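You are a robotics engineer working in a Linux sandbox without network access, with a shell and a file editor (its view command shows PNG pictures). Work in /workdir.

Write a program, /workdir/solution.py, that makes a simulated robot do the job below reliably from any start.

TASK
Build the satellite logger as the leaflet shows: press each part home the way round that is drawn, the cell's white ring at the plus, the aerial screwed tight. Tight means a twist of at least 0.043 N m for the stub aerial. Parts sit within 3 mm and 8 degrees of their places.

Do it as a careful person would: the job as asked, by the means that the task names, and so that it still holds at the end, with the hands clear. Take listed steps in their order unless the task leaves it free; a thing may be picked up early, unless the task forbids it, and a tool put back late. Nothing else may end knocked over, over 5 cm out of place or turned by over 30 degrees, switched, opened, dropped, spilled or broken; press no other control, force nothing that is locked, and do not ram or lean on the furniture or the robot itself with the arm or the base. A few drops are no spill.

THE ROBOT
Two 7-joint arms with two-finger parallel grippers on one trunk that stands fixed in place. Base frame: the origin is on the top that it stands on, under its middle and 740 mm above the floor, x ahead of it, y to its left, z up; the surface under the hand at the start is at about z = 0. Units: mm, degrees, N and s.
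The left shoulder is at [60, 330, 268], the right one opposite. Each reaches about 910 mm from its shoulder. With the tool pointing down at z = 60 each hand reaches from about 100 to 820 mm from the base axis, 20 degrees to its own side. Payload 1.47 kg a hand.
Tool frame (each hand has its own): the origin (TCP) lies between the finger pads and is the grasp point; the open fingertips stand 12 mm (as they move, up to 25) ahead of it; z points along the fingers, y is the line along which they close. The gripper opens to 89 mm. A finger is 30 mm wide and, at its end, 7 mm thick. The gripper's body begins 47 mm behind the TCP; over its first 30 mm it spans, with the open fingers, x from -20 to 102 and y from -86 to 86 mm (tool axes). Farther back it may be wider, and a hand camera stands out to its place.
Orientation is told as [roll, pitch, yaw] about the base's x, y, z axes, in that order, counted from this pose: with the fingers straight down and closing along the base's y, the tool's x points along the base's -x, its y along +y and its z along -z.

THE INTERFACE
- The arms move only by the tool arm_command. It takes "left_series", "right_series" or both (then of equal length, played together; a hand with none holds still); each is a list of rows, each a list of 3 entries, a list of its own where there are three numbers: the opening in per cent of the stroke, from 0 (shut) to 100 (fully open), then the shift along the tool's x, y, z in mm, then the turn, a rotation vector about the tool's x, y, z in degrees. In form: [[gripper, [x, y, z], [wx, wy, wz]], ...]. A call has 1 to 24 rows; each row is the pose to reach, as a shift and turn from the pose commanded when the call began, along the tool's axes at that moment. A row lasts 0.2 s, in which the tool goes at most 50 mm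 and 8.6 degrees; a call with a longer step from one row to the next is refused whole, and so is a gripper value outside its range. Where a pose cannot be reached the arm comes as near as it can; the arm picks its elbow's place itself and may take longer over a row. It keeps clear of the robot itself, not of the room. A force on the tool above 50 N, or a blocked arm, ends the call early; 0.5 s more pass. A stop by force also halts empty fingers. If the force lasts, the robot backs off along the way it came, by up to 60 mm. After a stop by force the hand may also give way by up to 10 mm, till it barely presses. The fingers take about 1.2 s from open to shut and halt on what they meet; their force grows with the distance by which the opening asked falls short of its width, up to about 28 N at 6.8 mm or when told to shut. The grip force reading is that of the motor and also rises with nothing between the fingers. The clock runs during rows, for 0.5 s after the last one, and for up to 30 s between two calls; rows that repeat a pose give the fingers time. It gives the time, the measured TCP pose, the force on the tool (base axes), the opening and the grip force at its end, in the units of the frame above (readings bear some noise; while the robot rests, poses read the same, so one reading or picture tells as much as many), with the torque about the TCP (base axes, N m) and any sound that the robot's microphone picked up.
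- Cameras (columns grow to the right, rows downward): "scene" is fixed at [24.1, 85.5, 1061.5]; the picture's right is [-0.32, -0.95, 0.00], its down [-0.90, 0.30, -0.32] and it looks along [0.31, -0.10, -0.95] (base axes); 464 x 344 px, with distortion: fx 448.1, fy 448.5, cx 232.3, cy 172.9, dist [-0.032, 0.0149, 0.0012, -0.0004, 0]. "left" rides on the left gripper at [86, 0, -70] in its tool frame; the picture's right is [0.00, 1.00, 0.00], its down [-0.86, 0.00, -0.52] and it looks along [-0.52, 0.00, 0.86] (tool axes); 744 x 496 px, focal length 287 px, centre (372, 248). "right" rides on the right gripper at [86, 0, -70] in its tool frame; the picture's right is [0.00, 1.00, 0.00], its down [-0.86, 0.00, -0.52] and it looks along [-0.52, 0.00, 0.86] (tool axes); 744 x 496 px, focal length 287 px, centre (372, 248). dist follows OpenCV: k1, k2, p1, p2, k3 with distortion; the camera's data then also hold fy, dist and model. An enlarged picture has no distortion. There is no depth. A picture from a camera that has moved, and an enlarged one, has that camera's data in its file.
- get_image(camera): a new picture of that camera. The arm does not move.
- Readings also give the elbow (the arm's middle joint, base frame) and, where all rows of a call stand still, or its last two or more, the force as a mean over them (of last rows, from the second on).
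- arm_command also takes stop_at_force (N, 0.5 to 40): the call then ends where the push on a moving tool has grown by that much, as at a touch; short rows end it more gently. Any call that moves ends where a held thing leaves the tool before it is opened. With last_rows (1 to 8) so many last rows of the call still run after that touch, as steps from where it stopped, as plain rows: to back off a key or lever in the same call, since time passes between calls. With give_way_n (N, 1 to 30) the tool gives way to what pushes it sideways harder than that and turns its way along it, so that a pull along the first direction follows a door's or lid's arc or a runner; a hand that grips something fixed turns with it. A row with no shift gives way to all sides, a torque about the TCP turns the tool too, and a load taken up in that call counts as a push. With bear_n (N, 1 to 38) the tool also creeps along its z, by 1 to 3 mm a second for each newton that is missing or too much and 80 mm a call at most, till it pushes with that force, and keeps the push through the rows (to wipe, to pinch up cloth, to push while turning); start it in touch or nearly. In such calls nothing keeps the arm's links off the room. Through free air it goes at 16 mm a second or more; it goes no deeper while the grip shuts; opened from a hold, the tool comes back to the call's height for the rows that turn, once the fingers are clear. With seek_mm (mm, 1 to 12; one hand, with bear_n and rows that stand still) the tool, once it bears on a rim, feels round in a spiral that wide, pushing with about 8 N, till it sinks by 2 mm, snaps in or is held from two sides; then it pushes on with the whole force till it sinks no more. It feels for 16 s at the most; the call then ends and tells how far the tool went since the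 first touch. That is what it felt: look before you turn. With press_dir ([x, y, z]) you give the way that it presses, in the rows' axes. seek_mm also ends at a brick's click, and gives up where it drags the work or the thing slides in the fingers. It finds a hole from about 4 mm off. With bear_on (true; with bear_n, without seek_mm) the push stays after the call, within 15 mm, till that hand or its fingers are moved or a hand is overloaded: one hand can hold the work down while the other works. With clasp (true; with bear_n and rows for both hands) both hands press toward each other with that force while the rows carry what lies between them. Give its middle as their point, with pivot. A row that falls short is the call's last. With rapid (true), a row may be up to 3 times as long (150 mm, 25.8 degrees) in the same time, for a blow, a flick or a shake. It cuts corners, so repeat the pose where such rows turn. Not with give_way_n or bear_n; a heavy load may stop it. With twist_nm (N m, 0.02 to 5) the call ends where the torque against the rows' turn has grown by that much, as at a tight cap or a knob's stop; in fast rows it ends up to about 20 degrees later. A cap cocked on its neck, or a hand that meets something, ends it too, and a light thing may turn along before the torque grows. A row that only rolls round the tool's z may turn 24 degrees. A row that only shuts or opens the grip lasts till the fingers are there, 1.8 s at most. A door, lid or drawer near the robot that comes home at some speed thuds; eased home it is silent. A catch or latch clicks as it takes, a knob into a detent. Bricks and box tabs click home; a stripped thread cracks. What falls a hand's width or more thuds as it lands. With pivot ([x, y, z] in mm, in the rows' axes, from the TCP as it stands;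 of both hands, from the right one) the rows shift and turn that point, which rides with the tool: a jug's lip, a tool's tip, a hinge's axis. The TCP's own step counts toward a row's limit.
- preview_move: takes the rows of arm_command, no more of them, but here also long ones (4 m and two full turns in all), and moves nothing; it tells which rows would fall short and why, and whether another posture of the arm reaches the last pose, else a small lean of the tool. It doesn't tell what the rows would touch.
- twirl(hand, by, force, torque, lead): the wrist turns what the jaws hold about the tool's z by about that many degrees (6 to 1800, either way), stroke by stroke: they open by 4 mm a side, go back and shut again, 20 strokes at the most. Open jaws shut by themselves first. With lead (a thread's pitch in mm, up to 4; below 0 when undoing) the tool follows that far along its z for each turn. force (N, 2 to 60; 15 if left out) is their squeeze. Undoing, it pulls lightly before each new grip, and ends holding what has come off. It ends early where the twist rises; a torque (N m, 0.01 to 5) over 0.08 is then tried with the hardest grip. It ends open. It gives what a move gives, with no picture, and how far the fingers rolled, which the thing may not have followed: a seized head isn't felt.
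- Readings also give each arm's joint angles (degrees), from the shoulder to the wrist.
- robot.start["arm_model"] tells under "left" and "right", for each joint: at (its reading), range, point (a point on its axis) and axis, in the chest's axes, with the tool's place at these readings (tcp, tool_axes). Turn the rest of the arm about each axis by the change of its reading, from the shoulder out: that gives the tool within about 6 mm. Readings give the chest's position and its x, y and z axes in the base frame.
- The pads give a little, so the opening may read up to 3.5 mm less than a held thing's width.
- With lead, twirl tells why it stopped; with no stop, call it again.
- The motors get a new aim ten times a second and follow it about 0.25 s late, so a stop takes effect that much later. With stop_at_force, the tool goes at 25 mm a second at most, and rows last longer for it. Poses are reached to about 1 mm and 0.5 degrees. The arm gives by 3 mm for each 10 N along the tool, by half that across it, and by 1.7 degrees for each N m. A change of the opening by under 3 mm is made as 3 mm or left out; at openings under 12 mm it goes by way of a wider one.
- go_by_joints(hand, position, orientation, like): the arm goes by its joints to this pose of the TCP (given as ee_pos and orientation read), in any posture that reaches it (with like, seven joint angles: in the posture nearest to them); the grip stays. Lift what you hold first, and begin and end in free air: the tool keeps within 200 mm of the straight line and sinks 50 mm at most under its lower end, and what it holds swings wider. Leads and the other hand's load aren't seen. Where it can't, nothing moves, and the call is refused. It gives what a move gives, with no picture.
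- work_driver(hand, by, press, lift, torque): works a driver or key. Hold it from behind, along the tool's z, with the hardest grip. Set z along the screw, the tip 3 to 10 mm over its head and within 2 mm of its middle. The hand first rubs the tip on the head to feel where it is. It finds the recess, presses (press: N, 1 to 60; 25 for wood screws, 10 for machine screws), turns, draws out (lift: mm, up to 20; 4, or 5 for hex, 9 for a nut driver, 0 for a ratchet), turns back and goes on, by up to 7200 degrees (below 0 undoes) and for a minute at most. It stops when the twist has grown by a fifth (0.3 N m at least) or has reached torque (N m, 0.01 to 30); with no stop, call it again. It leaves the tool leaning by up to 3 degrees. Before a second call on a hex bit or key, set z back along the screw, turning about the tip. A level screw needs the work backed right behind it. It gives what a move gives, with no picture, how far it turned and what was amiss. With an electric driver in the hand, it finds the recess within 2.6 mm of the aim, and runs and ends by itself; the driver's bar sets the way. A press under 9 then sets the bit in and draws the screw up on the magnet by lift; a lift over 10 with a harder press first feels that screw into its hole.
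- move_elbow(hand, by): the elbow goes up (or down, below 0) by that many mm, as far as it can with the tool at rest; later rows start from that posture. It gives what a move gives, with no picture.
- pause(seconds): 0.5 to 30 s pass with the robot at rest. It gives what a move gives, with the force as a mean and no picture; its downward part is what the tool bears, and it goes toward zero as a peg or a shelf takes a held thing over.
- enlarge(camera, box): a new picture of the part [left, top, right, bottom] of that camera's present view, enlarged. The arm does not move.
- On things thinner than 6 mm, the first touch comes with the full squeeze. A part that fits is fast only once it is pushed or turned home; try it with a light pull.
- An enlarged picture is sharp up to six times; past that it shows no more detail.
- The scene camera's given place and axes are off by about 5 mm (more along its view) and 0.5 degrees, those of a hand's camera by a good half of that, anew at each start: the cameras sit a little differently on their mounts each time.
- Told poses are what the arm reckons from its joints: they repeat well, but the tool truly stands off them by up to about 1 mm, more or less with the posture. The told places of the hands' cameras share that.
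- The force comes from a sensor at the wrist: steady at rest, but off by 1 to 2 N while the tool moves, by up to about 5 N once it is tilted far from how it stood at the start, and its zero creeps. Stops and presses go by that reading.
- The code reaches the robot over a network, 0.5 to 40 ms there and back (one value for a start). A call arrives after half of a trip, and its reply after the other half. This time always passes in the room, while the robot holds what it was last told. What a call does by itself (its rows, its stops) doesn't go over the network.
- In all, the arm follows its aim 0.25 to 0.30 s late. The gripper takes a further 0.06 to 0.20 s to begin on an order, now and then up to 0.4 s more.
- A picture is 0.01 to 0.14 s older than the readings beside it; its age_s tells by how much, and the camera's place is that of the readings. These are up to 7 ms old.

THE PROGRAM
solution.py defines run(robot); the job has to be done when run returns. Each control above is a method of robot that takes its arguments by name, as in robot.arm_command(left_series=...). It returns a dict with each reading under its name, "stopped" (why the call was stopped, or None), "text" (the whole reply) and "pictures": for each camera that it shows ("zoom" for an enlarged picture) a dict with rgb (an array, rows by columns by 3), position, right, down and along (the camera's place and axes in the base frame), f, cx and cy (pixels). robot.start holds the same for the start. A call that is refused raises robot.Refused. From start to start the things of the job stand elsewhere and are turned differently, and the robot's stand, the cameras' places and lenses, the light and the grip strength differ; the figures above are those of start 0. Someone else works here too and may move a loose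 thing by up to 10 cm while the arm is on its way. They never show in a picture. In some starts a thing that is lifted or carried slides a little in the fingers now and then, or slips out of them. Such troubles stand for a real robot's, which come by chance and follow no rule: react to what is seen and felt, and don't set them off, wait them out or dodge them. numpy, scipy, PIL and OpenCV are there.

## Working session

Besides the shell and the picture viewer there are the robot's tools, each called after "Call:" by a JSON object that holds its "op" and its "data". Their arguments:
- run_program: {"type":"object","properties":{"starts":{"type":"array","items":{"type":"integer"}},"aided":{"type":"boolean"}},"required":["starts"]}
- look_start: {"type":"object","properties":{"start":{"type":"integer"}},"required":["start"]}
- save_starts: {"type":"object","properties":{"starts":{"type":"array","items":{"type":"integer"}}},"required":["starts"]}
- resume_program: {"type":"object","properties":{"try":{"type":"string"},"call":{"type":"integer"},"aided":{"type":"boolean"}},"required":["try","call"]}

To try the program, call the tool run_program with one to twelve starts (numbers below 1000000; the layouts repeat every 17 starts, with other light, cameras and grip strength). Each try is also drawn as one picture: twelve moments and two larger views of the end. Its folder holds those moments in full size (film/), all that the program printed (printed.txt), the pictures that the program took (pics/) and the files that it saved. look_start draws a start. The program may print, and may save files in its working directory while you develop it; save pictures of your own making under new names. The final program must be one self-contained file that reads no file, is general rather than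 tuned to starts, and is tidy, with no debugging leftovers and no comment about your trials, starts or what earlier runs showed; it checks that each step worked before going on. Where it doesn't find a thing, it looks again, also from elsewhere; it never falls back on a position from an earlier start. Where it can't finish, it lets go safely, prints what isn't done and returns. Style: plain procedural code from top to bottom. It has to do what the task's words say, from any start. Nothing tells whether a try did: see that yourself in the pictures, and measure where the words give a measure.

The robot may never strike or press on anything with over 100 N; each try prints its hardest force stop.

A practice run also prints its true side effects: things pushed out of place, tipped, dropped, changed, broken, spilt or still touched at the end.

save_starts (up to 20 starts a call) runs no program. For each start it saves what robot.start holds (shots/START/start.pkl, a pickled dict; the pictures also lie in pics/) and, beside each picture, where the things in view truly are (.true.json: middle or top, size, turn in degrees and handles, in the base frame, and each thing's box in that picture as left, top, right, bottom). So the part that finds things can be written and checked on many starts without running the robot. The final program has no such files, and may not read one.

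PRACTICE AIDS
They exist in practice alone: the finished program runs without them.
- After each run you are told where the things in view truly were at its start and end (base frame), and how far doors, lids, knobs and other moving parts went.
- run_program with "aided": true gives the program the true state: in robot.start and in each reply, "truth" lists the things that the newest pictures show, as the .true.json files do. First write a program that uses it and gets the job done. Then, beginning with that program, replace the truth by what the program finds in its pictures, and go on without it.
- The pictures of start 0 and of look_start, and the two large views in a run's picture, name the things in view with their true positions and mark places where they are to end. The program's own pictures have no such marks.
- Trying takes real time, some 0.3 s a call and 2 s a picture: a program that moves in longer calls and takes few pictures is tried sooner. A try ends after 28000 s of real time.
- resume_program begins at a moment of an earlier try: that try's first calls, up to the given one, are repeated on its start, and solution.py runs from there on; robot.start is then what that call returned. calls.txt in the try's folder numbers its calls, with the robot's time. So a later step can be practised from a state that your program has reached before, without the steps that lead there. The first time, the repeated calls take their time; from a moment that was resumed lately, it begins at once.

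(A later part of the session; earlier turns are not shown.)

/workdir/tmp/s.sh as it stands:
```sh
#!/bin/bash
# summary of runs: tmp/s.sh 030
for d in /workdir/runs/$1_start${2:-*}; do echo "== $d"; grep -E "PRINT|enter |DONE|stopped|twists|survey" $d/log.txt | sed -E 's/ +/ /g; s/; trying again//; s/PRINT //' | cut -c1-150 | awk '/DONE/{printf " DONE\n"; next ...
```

Call:
{"op": "run_program", "data": {"starts": [19,21,22,23,24,25,26,27], "aided": true}}

```text
start 19: the program ran to its end; ended at 1595 s after 1049 calls; force stops 0; side effects: none; picture: runs/034_start19/film.png
truly, at the start (base frame, mm): carrier board middle [347.0, 23.0, 29.0], turned 7.0 degrees; logger controller middle [86.0, 170.0, 6.0], turned -120.0 degrees; logger display middle [253.0, 277.0, 18.0], turned -90.0 degrees; satellite receiver middle [179.0, 352.0, 8.0], turned 63.0 degrees; motion sensor middle [333.0, 207.0, 18.0], turned -90.0 degrees; memory module middle [381.0, 303.0, 14.0], turned 110.0 degrees; radio module middle [356.0, 367.0, 14.0], turned -145.0 degrees; charging module middle [167.0, -316.0, 6.0], turned 34.0 degrees; menu encoder middle [174.0, -31.0, 8.0], turned -179.0 degrees; screw terminal middle [380.0, 161.0, 15.0], turned -121.0 degrees; screw terminal middle [377.0, -264.0, 15.0], turned -13.0 degrees; menu knob middle [115.0, -252.0, 8.0], turned -158.0 degrees; stub aerial middle [323.0, -283.0, 36.0], turned -90.0 degrees; logger cell middle [394.0, -193.0, 21.0], turned -90.0 degrees; leaflet middle [621.0, 18.0, 133.0], turned -89.0 degrees; logger work board middle [338.0, 32.0, 9.0], turned -90.0 degrees
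truly, at the end (base frame, mm): carrier board middle [347.0, 23.0, 29.0], turned 7.0 degrees; logger controller middle [263.0, 39.0, 40.0], turned 7.0 degrees; logger display middle [330.0, -18.0, 39.0], turned 7.0 degrees; satellite receiver middle [315.0, 43.0, 42.0], turned 7.0 degrees; motion sensor middle [365.0, 39.0, 39.0], turned 7.0 degrees; memory module middle [271.0, -29.0, 39.0], turned 7.0 degrees; radio module middle [412.0, 39.0, 40.0], turned 8.0 degrees; charging module middle [434.0, -11.0, 40.0], turned 6.0 degrees; menu encoder middle [384.0, -13.0, 49.0], turned 7.0 degrees; screw terminal middle [228.0, 75.0, 44.0], turned 7.0 degrees; screw terminal middle [274.0, 80.0, 44.0], turned 7.0 degrees; menu knob middle [115.0, -252.0, 8.0], turned -158.0 degrees; logger cell middle [382.0, 87.0, 44.0], turned 7.0 degrees; logger work board middle [338.0, 32.0, 9.0], turned -90.0 degrees; leaflet middle [621.0, 18.0, 133.0], turned -89.0 degrees
Stopped: it is nowhere to be seen. Not done: knob, aerial

start 21: the program ran to its end; ended at 1465 s after 875 calls; force stops 0; side effects: none; picture: runs/034_start21/film.png
truly, at the start (base frame, mm): carrier board middle [358.0, -22.0, 29.0], turned 176.0 degrees; logger controller middle [60.0, 192.0, 6.0], turned 9.0 degrees; logger display middle [253.0, 177.0, 18.0], turned -90.0 degrees; satellite receiver middle [211.0, 120.0, 16.0], turned -166.0 degrees; motion sensor middle [333.0, 107.0, 18.0], turned -90.0 degrees; memory module middle [385.0, 263.0, 14.0], turned -47.0 degrees; radio module middle [280.0, 299.0, 15.0], turned 48.0 degrees; charging module middle [146.0, -132.0, 6.0], turned -149.0 degrees; menu encoder middle [148.0, -182.0, 13.0], turned -178.0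 degrees; screw terminal middle [454.0, -235.0, 15.0], turned 121.0 degrees; screw terminal middle [259.0, -375.0, 15.0], turned 66.0 degrees; menu knob middle [225.0, -448.0, 16.0], turned 32.0 degrees; stub aerial middle [323.0, -383.0, 36.0], turned -90.0 degrees; logger cell middle [394.0, -293.0, 21.0], turned -90.0 degrees; leaflet middle [619.0, -78.0, 133.0], turned -89.0 degrees; logger work board middle [338.0, -68.0, 9.0], turned -90.0 degrees
truly, at the end (base frame, mm): carrier board middle [358.0, -22.0, 29.0], turned 176.0 degrees; logger controller middle [438.0, -54.0, 40.0], turned 176.0 degrees; logger display middle [383.0, 15.0, 39.0], turned 177.0 degrees; satellite receiver middle [387.0, -48.0, 42.0], turned 177.0 degrees; motion sensor middle [337.0, -34.0, 39.0], turned 176.0 degrees; memory module middle [443.0, 15.0, 40.0], turned 176.0 degrees; radio module middle [292.0, -25.0, 40.0], turned 176.0 degrees; charging module middle [279.0, 28.0, 40.0], turned 176.0 degrees; menu encoder middle [329.0, 20.0, 49.0], turned 176.0 degrees; screw terminal middle [466.0, -95.0, 44.0], turned 176.0 degrees; screw terminal middle [420.0, -92.0, 44.0], turned 176.0 degrees; menu knob middle [329.0, 20.0, 62.0], turned -18.0 degrees; stub aerial middle [253.0, -37.0, 66.0], turned 88.0 degrees; logger cell middle [312.0, -79.0, 44.0], turned 176.0 degrees

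start 22: the program ran to its end; ended at 648 s after 428 calls; force stops 0; side effects: logger cell is still touched; picture: runs/034_start22/film.png
truly, at the start (base frame, mm): carrier board middle [308.0, -68.0, 29.0], turned -90.0 degrees; logger controller middle [203.0, 105.0, 14.0], turned -132.0 degrees; logger display middle [253.0, 177.0, 18.0], turned -90.0 degrees; satellite receiver middle [227.0, 299.0, 16.0], turned 109.0 degrees; motion sensor middle [333.0, 107.0, 18.0], turned -90.0 degrees; memory module middle [119.0, -40.0, 6.0], turned -125.0 degrees; radio module middle [292.0, 253.0, 15.0], turned -172.0 degrees; charging module middle [428.0, -346.0, 14.0], turned -104.0 degrees; menu encoder middle [218.0, -269.0, 16.0], turned 162.0 degrees; screw terminal middle [474.0, -92.0, 15.0], turned 126.0 degrees; screw terminal middle [245.0, -329.0, 15.0], turned 92.0 degrees; menu knob middle [402.0, -385.0, 16.0], turned -36.0 degrees; stub aerial middle [323.0, -383.0, 36.0], turned -90.0 degrees; logger cell middle [394.0, -293.0, 21.0], turned -90.0 degrees; logger work board middle [338.0, -68.0, 9.0], turned -90.0 degrees; leaflet middle [613.0, -20.0, 133.0], turned -93.0 degrees
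truly, at the end (base frame, mm): carrier board middle [308.0, -68.0, 29.0], turned -90.0 degrees; logger controller middle [203.0, 105.0, 14.0], turned -132.0 degrees; logger display middle [253.0, 177.0, 18.0], turned -90.0 degrees; satellite receiver middle [227.0, 299.0, 16.0], turned 109.0 degrees; motion sensor middle [333.0, 107.0, 18.0], turned -90.0 degrees; memory module middle [119.0, -40.0, 6.0], turned -125.0 degrees; radio module middle [292.0, 253.0, 15.0], turned -172.0 degrees; charging module middle [428.0, -346.0, 14.0], turned -104.0 degrees; menu encoder middle [218.0, -269.0, 16.0], turned 162.0 degrees; screw terminal middle [320.0, 154.0, 17.0], turned 38.0 degrees; screw terminal middle [245.0, -329.0, 15.0], turned 92.0 degrees; stub aerial middle [323.0, -383.0, 36.0], turned -90.0 degrees; logger cell middle [393.0, -293.0, 21.0], turned -89.0 degrees; blue work t-shirt middle [351.0, -577.0, 44.0], its own corners (two of the hem, then the upper outer ends) [[343.0, -483.0, 3.0], [370.0, -588.0, 2.0], [222.0, -496.0, 12.0], [410.0, -508.0, 1.0]], the middle of its top edge [319.0, -687.0, 5.0], 12% lying open; logger work board middle [338.0, -68.0, 9.0], turned -90.0 degrees; leaflet middle [613.0, -20.0, 133.0], turned -93.0 degrees
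Stopped: all attempts failed. Not done: terminal, terminal, cell, receiver, controller, radio, sensor, display, memory, charger, encoder, knob, aerial

start 23: the simulator could not run this start; take another

start 24: the program ran to its end; ended at 622 s after 370 calls; force stops 0; side effects: none; picture: runs/034_start24/film.png
truly, at the start (base frame, mm): carrier board middle [308.0, -168.0, 29.0], turned -90.0 degrees; logger display middle [253.0, 77.0, 18.0], turned -90.0 degrees; satellite receiver middle [229.0, 169.0, 16.0], turned 60.0 degrees; motion sensor middle [333.0, 7.0, 18.0], turned -90.0 degrees; memory module middle [379.0, 90.0, 14.0], turned -136.0 degrees; radio module middle [352.0, 199.0, 15.0], turned 99.0 degrees; charging module middle [286.0, -546.0, 14.0], turned -56.0 degrees; menu encoder middle [329.0, -516.0, 16.0], turned 136.0 degrees; screw terminal middle [445.0, -248.0, 15.0], turned 171.0 degrees; screw terminal middle [147.0, -392.0, 7.0], turned 155.0 degrees; menu knob middle [190.0, -234.0, 8.0], turned 24.0 degrees; stub aerial middle [323.0, -483.0, 36.0], turned -90.0 degrees; logger cell middle [425.0, -450.0, 17.0], turned 112.0 degrees; leaflet middle [602.0, -115.0, 133.0], turned -89.0 degrees; logger work board middle [338.0, -168.0, 9.0], turned -90.0 degrees
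truly, at the end (base frame, mm): carrier board middle [308.0, -168.0, 29.0], turned -90.0 degrees; logger controller middle [87.0, 147.0, 6.0], turned -121.0 degrees; logger display middle [253.0, 77.0, 18.0], turned -90.0 degrees; satellite receiver middle [229.0, 169.0, 16.0], turned 60.0 degrees; motion sensor middle [333.0, 7.0, 18.0], turned -90.0 degrees; memory module middle [379.0, 90.0, 14.0], turned -136.0 degrees; radio module middle [352.0, 199.0, 15.0], turned 99.0 degrees; charging module middle [286.0, -546.0, 14.0], turned -56.0 degrees; menu encoder middle [329.0, -516.0, 16.0], turned 136.0 degrees; screw terminal middle [374.0, -56.0, 44.0], turned -90.0 degrees; screw terminal middle [147.0, -392.0, 7.0], turned 155.0 degrees; menu knob middle [190.0, -234.0, 8.0], turned 24.0 degrees; stub aerial middle [323.0, -483.0, 36.0], turned -90.0 degrees; logger cell middle [416.0, -454.0, 17.0], turned 112.0 degrees; blue work t-shirt middle [351.0, -677.0, 44.0], its own corners (two of the hem, then the upper outer ends) [[343.0, -583.0, 3.0], [370.0, -688.0, 2.0], [222.0, -596.0, 12.0], [410.0, -608.0, 1.0]], the middle of its top edge [319.0, -787.0, 5.0], 12% lying open; logger work board middle [338.0, -168.0, 9.0], turned -90.0 degrees
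Stopped: all attempts failed. Not done: terminal, cell, receiver, controller, radio, sensor, display, memory, charger, encoder, knob, aerial

start 25: the program did not end by itself; ended at 125 s after 75 calls; force stops 0; side effects: none; picture: runs/034_start25/film.png
truly, at the start (base frame, mm): carrier board middle [258.0, 82.0, 29.0], turned -90.0 degrees; logger controller middle [73.0, 153.0, 6.0], turned 173.0 degrees; logger display middle [203.0, 327.0, 18.0], turned -90.0 degrees; satellite receiver middle [238.0, 386.0, 16.0], turned 178.0 degrees; motion sensor middle [283.0, 257.0, 18.0], turned -90.0 degrees; memory module middle [96.0, 440.0, 6.0], turned 70.0 degrees; radio module middle [303.0, 439.0, 15.0], turned 5.0 degrees; charging module middle [143.0, -257.0, 6.0], turned -105.0 degrees; menu encoder middle [254.0, -148.0, 16.0], turned 17.0 degrees; screw terminal middle [399.0, 120.0, 15.0], turned 107.0 degrees; screw terminal middle [261.0, -267.0, 15.0], turned 105.0 degrees; menu knob middle [157.0, -116.0, 16.0], turned -153.0 degrees; stub aerial middle [273.0, -233.0, 36.0], turned -90.0 degrees; logger cell middle [334.0, -191.0, 19.0], turned -109.0 degrees; leaflet middle [542.0, 99.0, 133.0], turned -90.0 degrees; logger work board middle [288.0, 82.0, 9.0], turned -90.0 degrees
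truly, at the end (base frame, mm): carrier board middle [258.0, 82.0, 29.0], turned -90.0 degrees; logger controller middle [73.0, 153.0, 6.0], turned 173.0 degrees; logger display middle [203.0, 327.0, 18.0], turned -90.0 degrees; satellite receiver middle [238.0, 386.0, 16.0], turned 178.0 degrees; motion sensor middle [283.0, 257.0, 18.0], turned -90.0 degrees; memory module middle [96.0, 440.0, 6.0], turned 70.0 degrees; radio module middle [303.0, 439.0, 15.0], turned 5.0 degrees; charging module middle [143.0, -257.0, 6.0], turned -105.0 degrees; menu encoder middle [254.0, -148.0, 16.0], turned 17.0 degrees; screw terminal middle [399.0, 120.0, 15.0], turned 107.0 degrees; screw terminal middle [261.0, -267.0, 15.0], turned 105.0 degrees; menu knob middle [157.0, -116.0, 16.0], turned -153.0 degrees; stub aerial middle [273.0, -233.0, 36.0], turned -90.0 degrees; logger cell middle [334.0, -191.0, 19.0], turned -109.0 degrees; logger work board middle [288.0, 82.0, 9.0], turned -90.0 degrees; leaflet middle [542.0, 99.0, 133.0], turned -90.0 degrees

start 26: the program ran to its end; ended at 1594 s after 1022 calls; force stops 0; side effects: none; picture: runs/034_start26/film.png
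truly, at the start (base frame, mm): carrier board middle [308.0, -68.0, 29.0], turned -90.0 degrees; logger controller middle [148.0, 27.0, 6.0], turned 72.0 degrees; logger display middle [253.0, 177.0, 18.0], turned -90.0 degrees; satellite receiver middle [216.0, 280.0, 16.0], turned -178.0 degrees; motion sensor middle [333.0, 107.0, 18.0], turned -90.0 degrees; memory module middle [209.0, 110.0, 14.0], turned -82.0 degrees; radio module middle [167.0, 215.0, 7.0], turned -47.0 degrees; charging module middle [132.0, -155.0, 6.0], turned 41.0 degrees; menu encoder middle [218.0, -269.0, 16.0], turned -67.0 degrees; screw terminal middle [473.0, -78.0, 15.0], turned -20.0 degrees; screw terminal middle [245.0, -440.0, 15.0], turned 42.0 degrees; menu knob middle [284.0, -445.0, 16.0], turned 31.0 degrees; stub aerial middle [323.0, -383.0, 36.0], turned -90.0 degrees; logger cell middle [422.0, -359.0, 17.0], turned -126.0 degrees; logger work board middle [338.0, -68.0, 9.0], turned -90.0 degrees; leaflet middle [601.0, -31.0, 133.0], turned -91.0 degrees
truly, at the end (base frame, mm): carrier board middle [308.0, -68.0, 29.0], turned -90.0 degrees; logger controller middle [335.0, 14.0, 40.0], turned -90.0 degrees; logger display middle [270.0, -46.0, 39.0], turned -90.0 degrees; satellite receiver middle [332.0, -38.0, 42.0], turned -90.0 degrees; motion sensor middle [322.0, -88.0, 39.0], turned -91.0 degrees; memory module middle [266.0, 14.0, 40.0], turned -90.0 degrees; radio module middle [316.0, -134.0, 41.0], turned -90.0 degrees; charging module middle [264.0, -150.0, 40.0], turned -90.0 degrees; menu encoder middle [268.0, -100.0, 49.0], turned -90.0 degrees; screw terminal middle [374.0, 43.0, 44.0], turned -90.0 degrees; screw terminal middle [374.0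, -3.0, 44.0], turned -90.0 degrees; menu knob middle [268.0, -101.0, 62.0], turned -120.0 degrees; stub aerial middle [330.0, -172.0, 66.0], turned 61.0 degrees; logger cell middle [368.0, -111.0, 44.0], turned -90.0 degrees

start 27: the program ran to its end; ended at 966 s after 596 calls; force stops 0; side effects: none; picture: runs/034_start27/film.png
truly, at the start (base frame, mm): carrier board middle [308.0, -18.0, 29.0], turned -90.0 degrees; logger controller middle [186.0, 229.0, 6.0], turned 20.0 degrees; logger display middle [253.0, 227.0, 18.0], turned -90.0 degrees; satellite receiver middle [170.0, 4.0, 8.0], turned -24.0 degrees; motion sensor middle [333.0, 157.0, 18.0], turned -90.0 degrees; memory module middle [86.0, 57.0, 6.0], turned -163.0 degrees; radio module middle [302.0, 220.0, 15.0], turned -151.0 degrees; charging module middle [368.0, -243.0, 17.0], turned 171.0 degrees; screw terminal middle [478.0, -140.0, 15.0], turned -49.0 degrees; screw terminal middle [380.0, -302.0, 15.0], turned -114.0 degrees; menu knob middle [93.0, -146.0, 8.0], turned 174.0 degrees; stub aerial middle [323.0, -333.0, 36.0], turned -90.0 degrees; logger cell middle [417.0, -311.0, 17.0], turned -103.0 degrees; blue work t-shirt middle [351.0, -527.0, 44.0], its own corners (two of the hem, then the upper outer ends) [[343.0, -433.0, 3.0], [370.0, -538.0, 2.0], [222.0, -446.0, 12.0], [410.0, -458.0, 1.0]], the middle of its top edge [319.0, -637.0, 5.0], 12% lying open; logger work board middle [338.0, -18.0, 9.0], turned -90.0 degrees; leaflet middle [620.0, -32.0, 133.0], turned -88.0 degrees
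truly, at the end (base frame, mm): carrier board middle [308.0, -18.0, 29.0], turned -90.0 degrees; logger controller middle [186.0, 229.0, 6.0], turned 20.0 degrees; logger display middle [253.0, 227.0, 18.0], turned -90.0 degrees; satellite receiver middle [332.0, 12.0, 42.0], turned -90.0 degrees; motion sensor middle [333.0, 157.0, 18.0], turned -90.0 degrees; memory module middle [86.0, 57.0, 6.0], turned -163.0 degrees; radio module middle [302.0, 220.0, 15.0], turned -151.0 degrees; charging module middle [368.0, -243.0, 17.0], turned 171.0 degrees; menu encoder middle [268.0, -437.0, 16.0], turned 2.0 degrees; screw terminal middle [374.0, 48.0, 44.0], turned -90.0 degrees; screw terminal middle [374.0, 94.0, 44.0], turned -90.0 degrees; menu knob middle [93.0, -146.0, 8.0], turned 174.0 degrees; stub aerial middle [323.0, -333.0, 36.0], turned -90.0 degrees; logger cell middle [368.0, -60.0, 44.0], turned -90.0 degrees; logger work board middle [338.0, -18.0, 9.0], turned -90.0 degrees; leaflet middle [620.0, -32.0, 133.0], turned -88.0 degrees
Stopped: all attempts failed. Not done: controller, radio, sensor, display, memory, charger, encoder, knob, aerial
```

```bash
cd /workdir; tmp/s.sh 034 22; tmp/s.sh 034 24; tmp/s.sh 034 25; tail -5 runs/034_start25/printed.txt; tail -8 runs/034_start25/log.txt; tail -4 runs/034_start25/calls.txt | cut -c1-300
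```

```text
== /workdir/runs/034_start22
[42 63] survey [337.61 -66.76 -0. ] [309.28 -68. 31.51] [516.56 -6.62 0.01] | [99 154] ! go_by_joints stopped (right hand): the held thing left the tool; the commanded pose is now the measured one  | [99 154] terminal: stopped on the way | [130 193] survey [338.02 -66.6 -0. ] [309.28 -68. 31.51] [515. -26.55 0.02] | [150 236] ! arm_command stopped in row 3 (right hand): the force on the tool changed by as much as was asked; the commanded pose now l  | [150 236] terminal: the fingers met something | [172 265] ! arm_command stopped in row 3 (right hand): the force on the tool changed by as much as was asked; the commanded pose now l  | [172 265] terminal: the fingers met something | [192 291] ! arm_command stopped in row 3 (right hand): the force on the tool changed by as much as was asked; the commanded pose now l  | [192 291] terminal: the fingers met something | [214 320] ! arm_command stopped in row 3 (right hand): the force on the tool changed by as much as was asked; the commanded pose now l  | [214 320] terminal: the fingers met something | [236 349] ! arm_command stopped in row 3 (right hand): the force on the tool changed by as much as was asked; the commanded pose now l  | [236 349] terminal: the fingers met something | [256 374] ! arm_command stopped in row 3 (right hand): the force on the tool changed by as much as was asked; the commanded pose now l  | [256 374] terminal: the fingers met something | [278 403] ! arm_command stopped in row 3 (right hand): the force on the tool changed by as much as was asked; the commanded pose now l  | [278 403] terminal: the fingers met something | [300 439] ! arm_command stopped in row 3 (right hand): the force on the tool changed by as much as was asked; the commanded pose now l  | [300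 439] terminal: the fingers met something | [320 475] ! arm_command stopped in row 3 (right hand): the force on the tool changed by as much as was asked; the commanded pose now l  | [320 475] terminal: the fingers met something | [342 510] ! arm_command stopped in row 3 (right hand): the force on the tool changed by as much as was asked; the commanded pose now l  | [342 510] terminal: the fingers met something | [364 545] ! arm_command stopped in row 3 (right hand): the force on the tool changed by as much as was asked; the commanded pose now l  | [364 545] terminal: the fingers met something | [383 573] terminal: the hand did not get to its place | [405 608] ! arm_command stopped in row 3 (right hand): the force on the tool changed by as much as was asked; the commanded pose now l  | [405 608] terminal: the fingers met something | [426 646] terminal: the hand did not get to its place | [428 648] Stopped: all attempts failed. Not done: terminal, terminal, cell, receiver, controller, radio, sensor, display, memory, charger, encoder, kn | 
== /workdir/runs/034_start24
[41 66] survey [ 337.14 -167.56 -0. ] [ 308.03 -167.77 31.5 ] [ 504. -107.15 -0. ] | [52 95] terminal: it no longer lies where it was | [85 136] survey [ 336.7 -166.73 -0. ] [ 308.03 -167.77 31.5 ] [ 503.85 -107.15 0. ] | [150 246] enter terminal (0, 0) early -1.43 left 4.17 False | [167 259] enter terminal (0, 0) early -2.34 left -0.42 True |  DONE
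[200 312] survey [ 336.62 -168.27 -0. ] [ 307.71 -167.76 31.5 ] [ 503.4 -107.64 0. ] | [208 337] terminal: no way to grip it | [220 354] terminal: no way to grip it | [230 369] terminal: no way to grip it | [240 382] terminal: no way to grip it | [252 401] terminal: no way to grip it | [262 421] terminal: no way to grip it | [272 441] terminal: no way to grip it | [284 462] terminal: no way to grip it | [294 480] terminal: no way to grip it | [304 498] terminal: no way to grip it | [316 519] terminal: no way to grip it | [326 538] terminal: no way to grip it | [336 558] terminal: no way to grip it | [348 579] terminal: no way to grip it | [358 598] terminal: no way to grip it | [368 614] terminal: no way to grip it | [370 622] Stopped: all attempts failed. Not done: terminal, cell, receiver, controller, radio, sensor, display, memory, charger, encoder, knob, aerial | 
== /workdir/runs/034_start25
[41 66] survey [285.47 83.2 -0. ] [258.1 82.89 31.5 ] [442.45 103.3 0.01] | [75 125] survey [285.37 83.54 -0. ] [258.1 82.89 31.5 ] [441.36 103.61 0.02] | 
[41 66] survey [285.47  83.2   -0.  ] [258.1   82.89  31.5 ] [442.45 103.3    0.01]
[53 95] inspect terminal [ 72.39 160.85   9.6 ] [ 75.97 144.56  15.16] share 0.44 0.12 tilt 138.74
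[75 125] survey [285.37  83.54  -0.  ] [258.1   82.89  31.5 ] [441.36 103.61   0.02]
72 122.3 s go_by_joints
73 122.3 s get_image
74 124.6 s go_by_joints
75 124.6 s get_image
```

```bash
cd /workdir && tmp/s.sh 034 19; tmp/s.sh 034 27; tmp/s.sh 034 21; tmp/s.sh 034 26
```

```text
== /workdir/runs/034_start19
[40 60] survey [338.35 33.42 -0. ] [346.8 24.11 31.52] [524.35 33.32 0.01] | [53 95] terminal: stopped on the way | [137 210] enter terminal (0, 0) early -5.9 left -0.05 True |  DONE
[253 371] enter terminal (0, 0) early -6.41 left -0.65 True |  DONE
[293 426] enter cell (0, 0) early -3.12 left 0.01 True |  DONE
[373 570] enter receiver (0, 0) early 0.64 left 3.45 False |  DONE
[462 711] enter controller (0, 0) early -1.07 left 5.75 False | [477 726] enter controller (0, 0) early -0.32 left 0.48 True |  DONE
[517 787] enter radio (0, 0) early 0.1 left 6.24 False | [536 805] enter radio (0, 0) early 1.26 left 0.67 True |  DONE
[574 867] enter sensor (0, 0) early -0.54 left -0.45 True |  DONE
[648 985] enter display (0, 0) early -0.45 left -0.99 True |  DONE
[687 1050] enter memory (0, 0) early -0.52 left 2.41 False |  DONE
[779 1182] enter charger (0, 0) early -0.99 left 0.34 True |  DONE
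[892 1363] enter encoder (0, 0) early 1.09 left 0.51 True |  DONE
[927 1416] survey [338.24 33.39 -0. ] [347.92 23.93 31.5 ] [490.07 -66.88 0.02] | [964 1470] survey [338.37 33.21 -0.01] [347.92 23.93 31.5 ] [490.31 -66.88 0.04] | [1015 1550] survey [338.73 32.92 -0.01] [347.92 23.93 31.5 ] [524.71 12.8 0.04] | [1045 1595] Stopped: it is nowhere to be seen. Not done: knob, aerial | 
== /workdir/runs/034_start27
[40 62] survey [337.61 -16.35 -0. ] [307.91 -18.14 31.51] [521.61 -16.58 0.01] | [51 89] terminal: stopped on the way | [70 121] terminal: row 1 steps farther than a row can; nothing moved | [145 218] enter terminal (0, 0) early -1.64 left -0.82 True |  DONE
[216 310] enter terminal (0, 0) early -1.38 left -0.54 True |  DONE
[256 359] enter cell (0, 0) early -3.52 left 0.21 True |  DONE
[288 404] survey [336.89 -16.5 -0. ] [308.11 -18.04 31.5 ] [520.89 -16.72 0.02] | [323 463] survey [337.19 -15.93 -0. ] [308.11 -18.04 31.5 ] [522.16 -36.12 0.03] | [368 563] survey [337.45 -16.38 -0.01] [308.11 -18.04 31.5 ] [522.44 -36.55 0.03] | [429 680] enter receiver (0, 0) early 0.94 left -0.03 True |  DONE
[440 704] controller: no way to grip it | [452 725] controller: no way to grip it | [461 740] controller: no way to grip it | [470 755] controller: no way to grip it | [482 775] controller: no way to grip it | [491 790] controller: no way to grip it | [500 805] controller: no way to grip it | [512 825] controller: no way to grip it | [521 840] controller: no way to grip it | [530 856] controller: no way to grip it | [542 876] controller: no way to grip it | [551 891] controller: no way to grip it | [560 908] controller: no way to grip it | [572 927] controller: no way to grip it | [581 943] controller: no way to grip it | [590 960] controller: no way to grip it | [592 966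] Stopped: all attempts failed. Not done: controller, radio, sensor, display, memory, charger, encoder, knob, aerial | 
== /workdir/runs/034_start21
[42 64] survey [337.74 -67.93 -0. ] [357.76 -23.58 31.5 ] [521.68 -88.43 0. ] | [152 218] enter terminal (0, 0) early -1.42 left -0.24 True |  DONE
[189 276] survey [337.25 -67.6 -0. ] [358.05 -23.1 31.5 ] [491.36 -28.02 0.01] | [258 384] enter terminal (0, 0) early -5.75 left 0.24 True |  DONE
[293 435] enter cell (0, 0) early -3.64 left -0.23 True |  DONE
[336 509] enter receiver (0, 0) early -0.3 left 0.48 True |  DONE
[419 666] enter controller (0, 0) early -0.23 left 0.11 True |  DONE
[464 741] enter radio (0, 0) early -0.5 left -0.23 True |  DONE
[507 805] enter sensor (0, 0) early -0.4 left -0.26 True |  DONE
[550 878] enter display (0, 0) early -0.72 left -0.19 True |  DONE
[593 950] enter memory (0, 0) early 0.23 left 3.17 False |  DONE
[686 1093] enter charger (0, 0) early -0.45 left 0.27 True |  DONE
[730 1166] enter encoder (0, 0) early 0.52 left -0.55 True |  DONE
[809 1294] enter knob (0, 0) early 0.8 left 9.68 False | [828 1313] enter knob (0, 0) early -0.14 left -1.53 True |  DONE
[864 1369] enter aerial (0, 0) early -4.92 left 2.5 False | [870 1458] twists [0. 0. 0.04 0.08 0.08] |  DONE

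== /workdir/runs/034_start26
[41 65] survey [337.51 -67.94 -0. ] [309.13 -68.53 31.5 ] [503.47 -47.61 0. ] | [115 182] enter terminal (0, 0) early -2.05 left -0.43 True |  DONE
[225 334] enter terminal (0, 0) early -1.78 left 5.03 False | [241 347] enter terminal (0, 0) early -4.16 left 1.33 True |  DONE
[281 397] enter cell (0, 0) early -3.64 left -0.45 True |  DONE
[359 524] enter receiver (0, 0) early 0.97 left 0.09 True |  DONE
[398 601] enter controller (0, 0) early -0.92 left 0.11 True |  DONE
[468 712] enter radio (0, 0) early -1.55 left 0.12 True |  DONE
[512 776] enter sensor (0, 0) early -0.61 left -0.39 True |  DONE
[556 846] enter display (0, 0) early 0.49 left -0.79 True |  DONE
[600 921] enter memory (0, 0) early -2.87 left 3.61 False | [617 940] enter memory (0, 0) early -3.15 left 3.41 False | [635 959] enter memory (1.3, 0) early -3.14 left 3.47 False | [650 975] enter memory (-1.3, 0) early -3.4 left 3.12 False | [672 1000] memory: it does not sit home | [694 1031] memory: the fingers did not close on it | [725 1078] memory: the hand did not get to its place | [730 1088] ! arm_command stopped in row 15 (left hand): the force on the tool changed by as much as was asked; the commanded pose now l  | [772 1148] enter memory (0, 0) early -0.78 left -0.95 True |  DONE
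[849 1268] enter charger (0, 0) early -1.07 left -0.52 True |  DONE
[920 1381] enter encoder (0, 0) early -0.51 left 0.78 True |  DONE
[961 1437] enter knob (0, 0) early 0.06 left -1.49 True |  DONE
[994 1486] enter aerial (0, 0) early -1.16 left 4.69 False | [1009 1500] enter aerial (0, 0) early -1.07 left 2.29 False | [1016 1582] twists [0. 0. 0.04 0.05 0.06 0.11] |  DONE
```

```bash
cd /workdir && ls runs/034_start25 runs/034_start25/pics | head -50; cat runs/034_start25/printed.txt; grep -vE "press|eased" runs/034_start22/log.txt | head -40 | cut -c1-220
```

```text
runs/034_start25:
calls.txt
film
film.png
log.txt
pics
printed.txt
solution.py

runs/034_start25/pics:
000_left.json
000_left.png
000_right.json
000_right.png
000_scene.json
000_scene.png
001_scene.json
001_scene.png
010_right.json
010_right.png
012_right.json
012_right.png
014_right.json
014_right.png
017_right.json
017_right.png
024_left.json
024_left.png
027_left.json
027_left.png
029_left.json
029_left.png
031_left.json
031_left.png
035_zoom.json
035_zoom.png
037_zoom.json
037_zoom.png
040_zoom.json
040_zoom.png
046_zoom.json
046_zoom.png
048_zoom.json
048_zoom.png
051_zoom.json
051_zoom.png
062_zoom.json
062_zoom.png
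064_zoom.json
064_zoom.png
[42 63] survey [337.61 -66.76  -0.  ] [309.28 -68.    31.51] [516.56  -6.62   0.01]
[49 80] inspect terminal [475.18 -91.27  14.86] [475.15 -91.89  13.35] share 0.81 0.92 tilt 90.54
[49 80] plan terminal right staged 12.18 to tilt 90.0 [435.02 -21.57  14.5 ]
[53 93] pre [ 0.5  0.1 -0.8 -0.7  0.   0.1] 0.83
[59 98] at [-0.3 -0.4  0.3 -0.4 -0.2  0. ] p [478.  -88.5  35.8] f [ 0.  -0.2  0.1] tq [0.03, -0.01, -0.01] w 21.6
[60 99] shut p [478.1 -88.4  35.9] f [0.2 0.2 0.3] tq [-0.02, -0.01, -0.01] w 16.8 16.9
[65 108] held [-0.9 -0.6  0.1 -0.2 -0.5 -0.1] mid [-1.13 -0.49  0.04] 0.76 plain 0.76
[74 115] down [ 0.2 -1.1 -0.3  0.   0.2 -0. ] p [439.8 -30.3  35.9] f [-0.1 -0.2  1. ] tq [0.0, 0.03, -0.02] w 16.8
[84 126] inspect terminal [437.02 -24.68  13.4 ] [438.18 -26.01  14.4 ] share 0.83 0.92 tilt 90.06
[84 126] plan terminal right staged 7.72 to tilt 0.0 [405.   154.99  15.5 ]
[88 141] pre [ 0.2  0.3 -0.4 -0.3  0.1 -0.2] 0.83
[94 146] at [ 0.2  0.4 -0.1 -0.4  0.2 -0.2] p [445.6 -39.5  39.4] f [-0.1 -0.2 -0.2] tq [0.01, -0.01, -0.01] w 26.0
[95 147] shut p [445.7 -39.6  39.4] f [0.1 0.  0.1] tq [0.02, -0.01, -0.01] w 16.8 16.9
[99 154]    ! go_by_joints stopped (right hand): the held thing left the tool; the commanded pose is now the measured one 
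[99 154] PRINT terminal: stopped on the way; trying again
[99 154] trouble p [416.1 101.6 125. ] f [-0.1 -0.5 -0.8] tq [0.09, 0.01, -0.01] w 0.0
[109 166] inspect terminal [416.1 101.6 125. ] [429.32 106.93  17.82] share 0.03 -1.0 tilt 151.08
[130 193] survey [338.02 -66.6   -0.  ] [309.28 -68.    31.51] [515.   -26.55   0.02]
[139 219] inspect terminal [ 243.99 -328.44   13.18] [ 246.22 -329.09   14.38] share 0.71 0.79 tilt 89.32
[139 219] plan terminal right staged 11.15 to tilt 0.0 [ 438.   -142.01   15.5 ]
[144 231] pre [ 0.4  0.4  0.1  0.4 -0.3  0.4] 0.83
[150 236]    ! arm_command stopped in row 3 (right hand): the force on the tool changed by as much as was asked; the commanded pose now l 
[150 236] at [ 0.2 -0.  -7.1 -0.1 -0.  -0. ] p [ 264.9 -327.8   45.8] f [0.  0.  0.8] tq [-0.02, -0.02, 0.0] w 26.0
[150 236] PRINT terminal: the fingers met something; trying again
[150 236] trouble p [ 264.9 -327.8   45.8] f [0.  0.  0.8] tq [-0.02, -0.02, 0.0] w 26.0
[161 248] inspect terminal [ 246.22 -329.09   14.38] [ 247.14 -328.85   14.4 ] share 0.83 0.92 tilt 89.83
[161 248] plan terminal right staged 13.3 to tilt 0.0 [ 438.   -142.01   15.5 ]
[166 260] pre [ 0.4  0.2 -0.6 -0.1  0.1  0.4] 0.81
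[172 265]    ! arm_command stopped in row 3 (right hand): the force on the tool changed by as much as was asked; the commanded pose now l 
[172 265] at [ 0.3 -0.1 -7.1  0.1  0.4  0.1] p [ 265.2 -327.6   45.6] f [ 0.4 -0.1  0.8] tq [-0.02, 0.02, -0.02] w 25.6
[172 265] PRINT terminal: the fingers met something; trying again
[172 265] trouble p [ 265.2 -327.6   45.6] f [ 0.4 -0.1  0.8] tq [-0.02, 0.02, -0.02] w 25.6
[182 274] inspect terminal [ 247.14 -328.85   14.4 ] [ 245.68 -328.38   13.93] share 0.78 0.88 tilt 90.27
[182 274] plan terminal right staged 15.04 to tilt 0.0 [ 437.   -211.99   21.24]
[186 286] pre [-0.2  0.7  0.2  0.2 -0.  -0.1] 0.88
[192 291]    ! arm_command stopped in row 3 (right hand): the force on the tool changed by as much as was asked; the commanded pose now l 
[192 291] at [-0.3  0.3 -9.1  0.   1.8 -0.2] p [ 265.  -328.2   46.1] f [0.1 0.  1.3] tq [-0.03, -0.12, 0.02] w 26.0
[192 291] PRINT terminal: the fingers met something; trying again
[192 291] trouble p [ 265.  -328.2   46.1] f [0.1 0.  1.3] tq [-0.03, -0.12, 0.02] w 26.0
[203 302] inspect terminal [ 245.68 -328.38   13.93] [ 246.21 -329.21   14.26] share 0.72 0.75 tilt 89.53
```

```bash
cd /workdir && grep -E "inspect|plan|PRINT|survey|pre |!" runs/034_start24/log.txt | head -24 | cut -c1-200; echo; grep -E "inspect|plan|PRINT|survey|!" runs/034_start27/log.txt | head -40 | cut -c1-200; echo;  grep -E "inspect|plan|PRINT|survey|!" runs/034_start19/log.txt | (head -8; tail -18) | cut -c1-200; grep -E "inspect" runs/034_start19/log.txt | tail -12 | cut -c1-200
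```

```text
[41 66] survey [ 337.14 -167.56   -0.  ] [ 308.03 -167.77   31.5 ] [ 504.   -107.15   -0.  ]
[48 83] inspect terminal [ 446.44 -248.18   15.66] [ 443.64 -247.01   14.32] share 0.69 0.92 tilt 90.37
[48 83] plan terminal right staged 6.85 to tilt 0.0 [ 437.   -153.99   15.5 ]
[52 95] pre [ 0.2  0.  -0.3 -0.   0.1  0. ] 0.08
[52 95] PRINT terminal: it no longer lies where it was; trying again
[64 109] inspect terminal [ 443.64 -247.01   14.32] [ 454.42 -251.57   27.04] share 0.06 -1.0 tilt 167.75
[85 136] survey [ 336.7  -166.73   -0.  ] [ 308.03 -167.77   31.5 ] [ 503.85 -107.15    0.  ]
[92 163] inspect terminal [ 443.48 -178.07   16.03] [ 442.3  -178.96   14.75] share 0.8 0.92 tilt 90.4
[92 163] plan terminal right staged 6.23 to tilt 0.0 [ 436.   -120.01   15.5 ]
[102 185] pre [ 0.  -0.2  0.9 -0.4 -0.5 -0.1] 0.8
[129 217] inspect terminal [ 436.51 -120.25   19.36] [ 434.55 -119.85   19.13] share 0.84 0.9 tilt 0.08
[129 217] plan terminal right direct 0.68 to tilt 0.09 [373.61 -56.13  41.5 ]
[133 229] pre [-0.  -0.   0.1 -0.  -0.2 -0. ] 0.81
[166 258]    ! arm_command None heard: snap
[179 282] inspect terminal [ 79.3  148.31   9.58] [ 79.7  146.11  13.87] share 0.49 0.05 tilt 137.37
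[200 312] survey [ 336.62 -168.27   -0.  ] [ 307.71 -167.76   31.5 ] [ 503.4  -107.64    0.  ]
[208 337] inspect terminal [ 148.02 -391.15    6.87] [ 147.04 -389.02    7.1 ] share 0.68 0.87 tilt 88.55
[208 337] PRINT terminal: no way to grip it; trying again
[220 354] inspect terminal [ 147.04 -389.02    7.1 ] [ 147.59 -389.19    6.27] share 0.69 0.97 tilt 90.76
[220 354] PRINT terminal: no way to grip it; trying again
[230 369] inspect terminal [ 147.59 -389.19    6.27] [ 146.25 -389.22    7.15] share 0.72 0.83 tilt 89.19
[230 369] PRINT terminal: no way to grip it; trying again
[240 382] inspect terminal [ 146.25 -389.22    7.15] [ 146.57 -389.02    6.64] share 0.69 0.88 tilt 88.74
[240 382] PRINT terminal: no way to grip it; trying again

[40 62] survey [337.61 -16.35  -0.  ] [307.91 -18.14  31.51] [521.61 -16.58   0.01]
[47 80] inspect terminal [ 377.94 -301.31   14.85] [ 378.19 -301.65   13.86] share 0.77 0.93 tilt 90.41
[47 80] plan terminal right staged 8.16 to tilt 0.0 [ 437.   -105.01   15.5 ]
[51 89] PRINT terminal: stopped on the way; trying again
[63 103] inspect terminal [ 378.19 -301.65   13.86] [ 378.24 -301.72   14.17] share 0.8 0.91 tilt 90.81
[63 103] plan terminal left staged 8.81 to tilt 0.0 [ 437.   -104.99   15.5 ]
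[68 120]    ! arm_command None left hand out of reach, approached as far as the arm can: row 3 (row 3: the arm would meet the other arm; short by 32.0 mm and 0.0 degrees)
[70 121]    ! arm_command None left hand out of reach, approached as far as the arm can: row 1 (row 1: the arm would meet the other arm; short by 39.0 mm and 0.0 degrees)
[70 121] PRINT terminal: row 1 steps farther than a row can; nothing moved; trying again
[72 123]    ! arm_command None left hand out of reach, approached as far as the arm can: row 1 (row 1: the arm would meet the other arm; short by 22.0 mm and 0.0 degrees)
[82 137] inspect terminal [ 378.24 -301.72   14.17] [ 378.07 -301.65   14.23] share 0.73 0.92 tilt 89.78
[82 137] plan terminal right staged 9.83 to tilt 0.0 [ 437.   -105.01   15.5 ]
[115 182] inspect terminal [ 436.88 -105.03   20.03] [ 436.21 -105.23   19.47] share 0.79 0.82 tilt 0.32
[115 182] plan terminal right direct 0.8 to tilt 0.21 [372.85  93.85  41.75]
[144 216]    ! arm_command None heard: snap
[156 236] inspect terminal [ 475.71 -140.77   16.24] [ 484.61 -144.8    10.05] share 0.72 0.93 tilt 64.25
[156 236] plan terminal right staged 5.39 to tilt 0.0 [437.   -47.01  15.5 ]
[188 277] inspect terminal [436.56 -47.54  19.25] [437.98 -50.73  19.18] share 0.86 0.85 tilt 0.15
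[188 277] plan terminal right direct 0.75 to tilt 0.0 [373.11  48.16  41.3 ]
[215 309]    ! arm_command None heard: snap
[227 325] inspect cell [ 416.15 -309.89   17.18] [ 416.28 -310.83   16.57] share 0.77 0.87 tilt 89.77
[227 325] plan cell right direct 1.13 to tilt 0.0 [366.82 -60.23  43.5 ]
[255 358]    ! arm_command None heard: snap
[267 377] inspect receiver [334.13 158.8   18.9 ] [332.89 156.99  19.16] share 0.32 -0.02 tilt 65.21
[288 404] survey [336.89 -16.5   -0.  ] [308.11 -18.04  31.5 ] [520.89 -16.72   0.02]
[295 413] inspect receiver [316.85 -87.56  41.8 ] [316.64 -87.74  37.68] share 0.39 0.44 tilt 96.68
[302 429] inspect receiver [320.63 -34.83  35.19] [324.63 -38.38  34.95] share 0.25 0.27 tilt 78.09
[323 463] survey [337.19 -15.93  -0.  ] [308.11 -18.04  31.5 ] [522.16 -36.12   0.03]
[330 496] inspect receiver [271.    4.5  44.8] [270.07   3.42  30.93] share 0.34 0.43 tilt 82.7
[338 510] inspect receiver [177.1    0.69   6.82] [169.64   4.72  10.68] share 0.64 -0.0 tilt 0.9
[346 526] inspect receiver [257.79 295.55  14.07] [249.87 296.19  14.87] share 0.24 -0.01 tilt 103.53
[368 563] survey [337.45 -16.38  -0.01] [308.11 -18.04  31.5 ] [522.44 -36.55   0.03]
[375 588] inspect receiver [326.82  64.24  48.06] [336.97  64.82  42.35] share 0.35 0.26 tilt 99.24
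[383 604] inspect receiver [265.78  62.74  42.62] [259.66  63.37  45.7 ] share 0.29 0.04 tilt 108.03
[390 616] inspect receiver [261.68 -49.72  43.45] [258.85 -51.88  40.87] share 0.31 0.23 tilt 99.59
[399 635] inspect receiver [178.08  -0.08   6.56] [170.89   4.33  10.75] share 0.66 0.15 tilt 0.91
[399 635] plan receiver left direct 0.7 to tilt 0.0 [331.14  11.94  42.1 ]
[428 678]    ! arm_command None heard: snap
[440 704] inspect controller [187.08 228.42   6.24] [186.8  228.46   6.78] share 0.68 0.6 tilt 0.17
[440 704] PRINT controller: no way to grip it; trying again

[40 60] survey [338.35  33.42  -0.  ] [346.8   24.11  31.52] [524.35  33.32   0.01]
[47 79] inspect terminal [380.14 162.71  13.78] [378.56 162.16  13.5 ] share 0.77 0.92 tilt 90.27
[47 79] plan terminal left staged 7.98 to tilt 0.0 [305.01 150.    15.5 ]
[53 95] PRINT terminal: stopped on the way; trying again
[63 105] inspect terminal [378.56 162.16  13.5 ] [379.91 163.01  13.85] share 0.85 0.91 tilt 90.78
[63 105] plan terminal right staged 9.61 to tilt 0.0 [379.99 229.    15.5 ]
[106 168] inspect terminal [379.6  229.28  16.55] [376.83 228.56  19.51] share 0.84 0.81 tilt 0.35
[106 168] plan terminal left direct 1.03 to tilt 0.24 [228.03  75.63  41.67]
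[827 1260] inspect encoder [ 366.04 -104.91   18.13] [ 366.53 -104.56   17.9 ] share 0.83 0.7 tilt 111.59
[859 1314] inspect encoder [ 376.73 -102.99   18.88] [ 376.77 -102.74   18.21] share 0.79 0.67 tilt 43.52
[906 1386] inspect knob [ 115.   -250.      7.99] [ 111.65 -246.97   18.68] share 0.29 -0.28 tilt 78.18
[936 1435] inspect knob [ 115.   -251.      7.99] [ 115.45 -250.32    7.39] share 0.55 -0.1 tilt 4.12
[943 1443] inspect knob [385.   -44.    39.49] [387.98 -37.11  38.15] share 0.29 -0.1 tilt 19.18
[976 1496] inspect knob [ 115.   -251.      7.99] [ 115.24 -250.38   22.75] share 0.29 -0.29 tilt 157.97
[986 1511] inspect knob [249.    91.    39.49] [238.17  95.44  29.87] share 0.16 -0.23 tilt 97.93
[993 1519] inspect knob [244.   -71.    39.49] [233.46 -65.39  19.09] share 0.27 0.15 tilt 70.28
[1024 1569] inspect knob [ 115.   -251.      7.99] [ 115.25 -250.35    8.54] share 0.7 -0.04 tilt 0.66
[1031 1579] inspect knob [388.   -44.    39.49] [387.58 -37.5   40.42] share 0.28 0.01 tilt 36.44
[1038 1587] inspect knob [242.   -69.    39.49] [233.74 -65.7   15.71] share 0.28 0.1 tilt 88.53
[1045 1595] inspect knob [426.    93.    39.49] [413.93  91.23  44.84] share 0.17 0.51 tilt 45.57
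```

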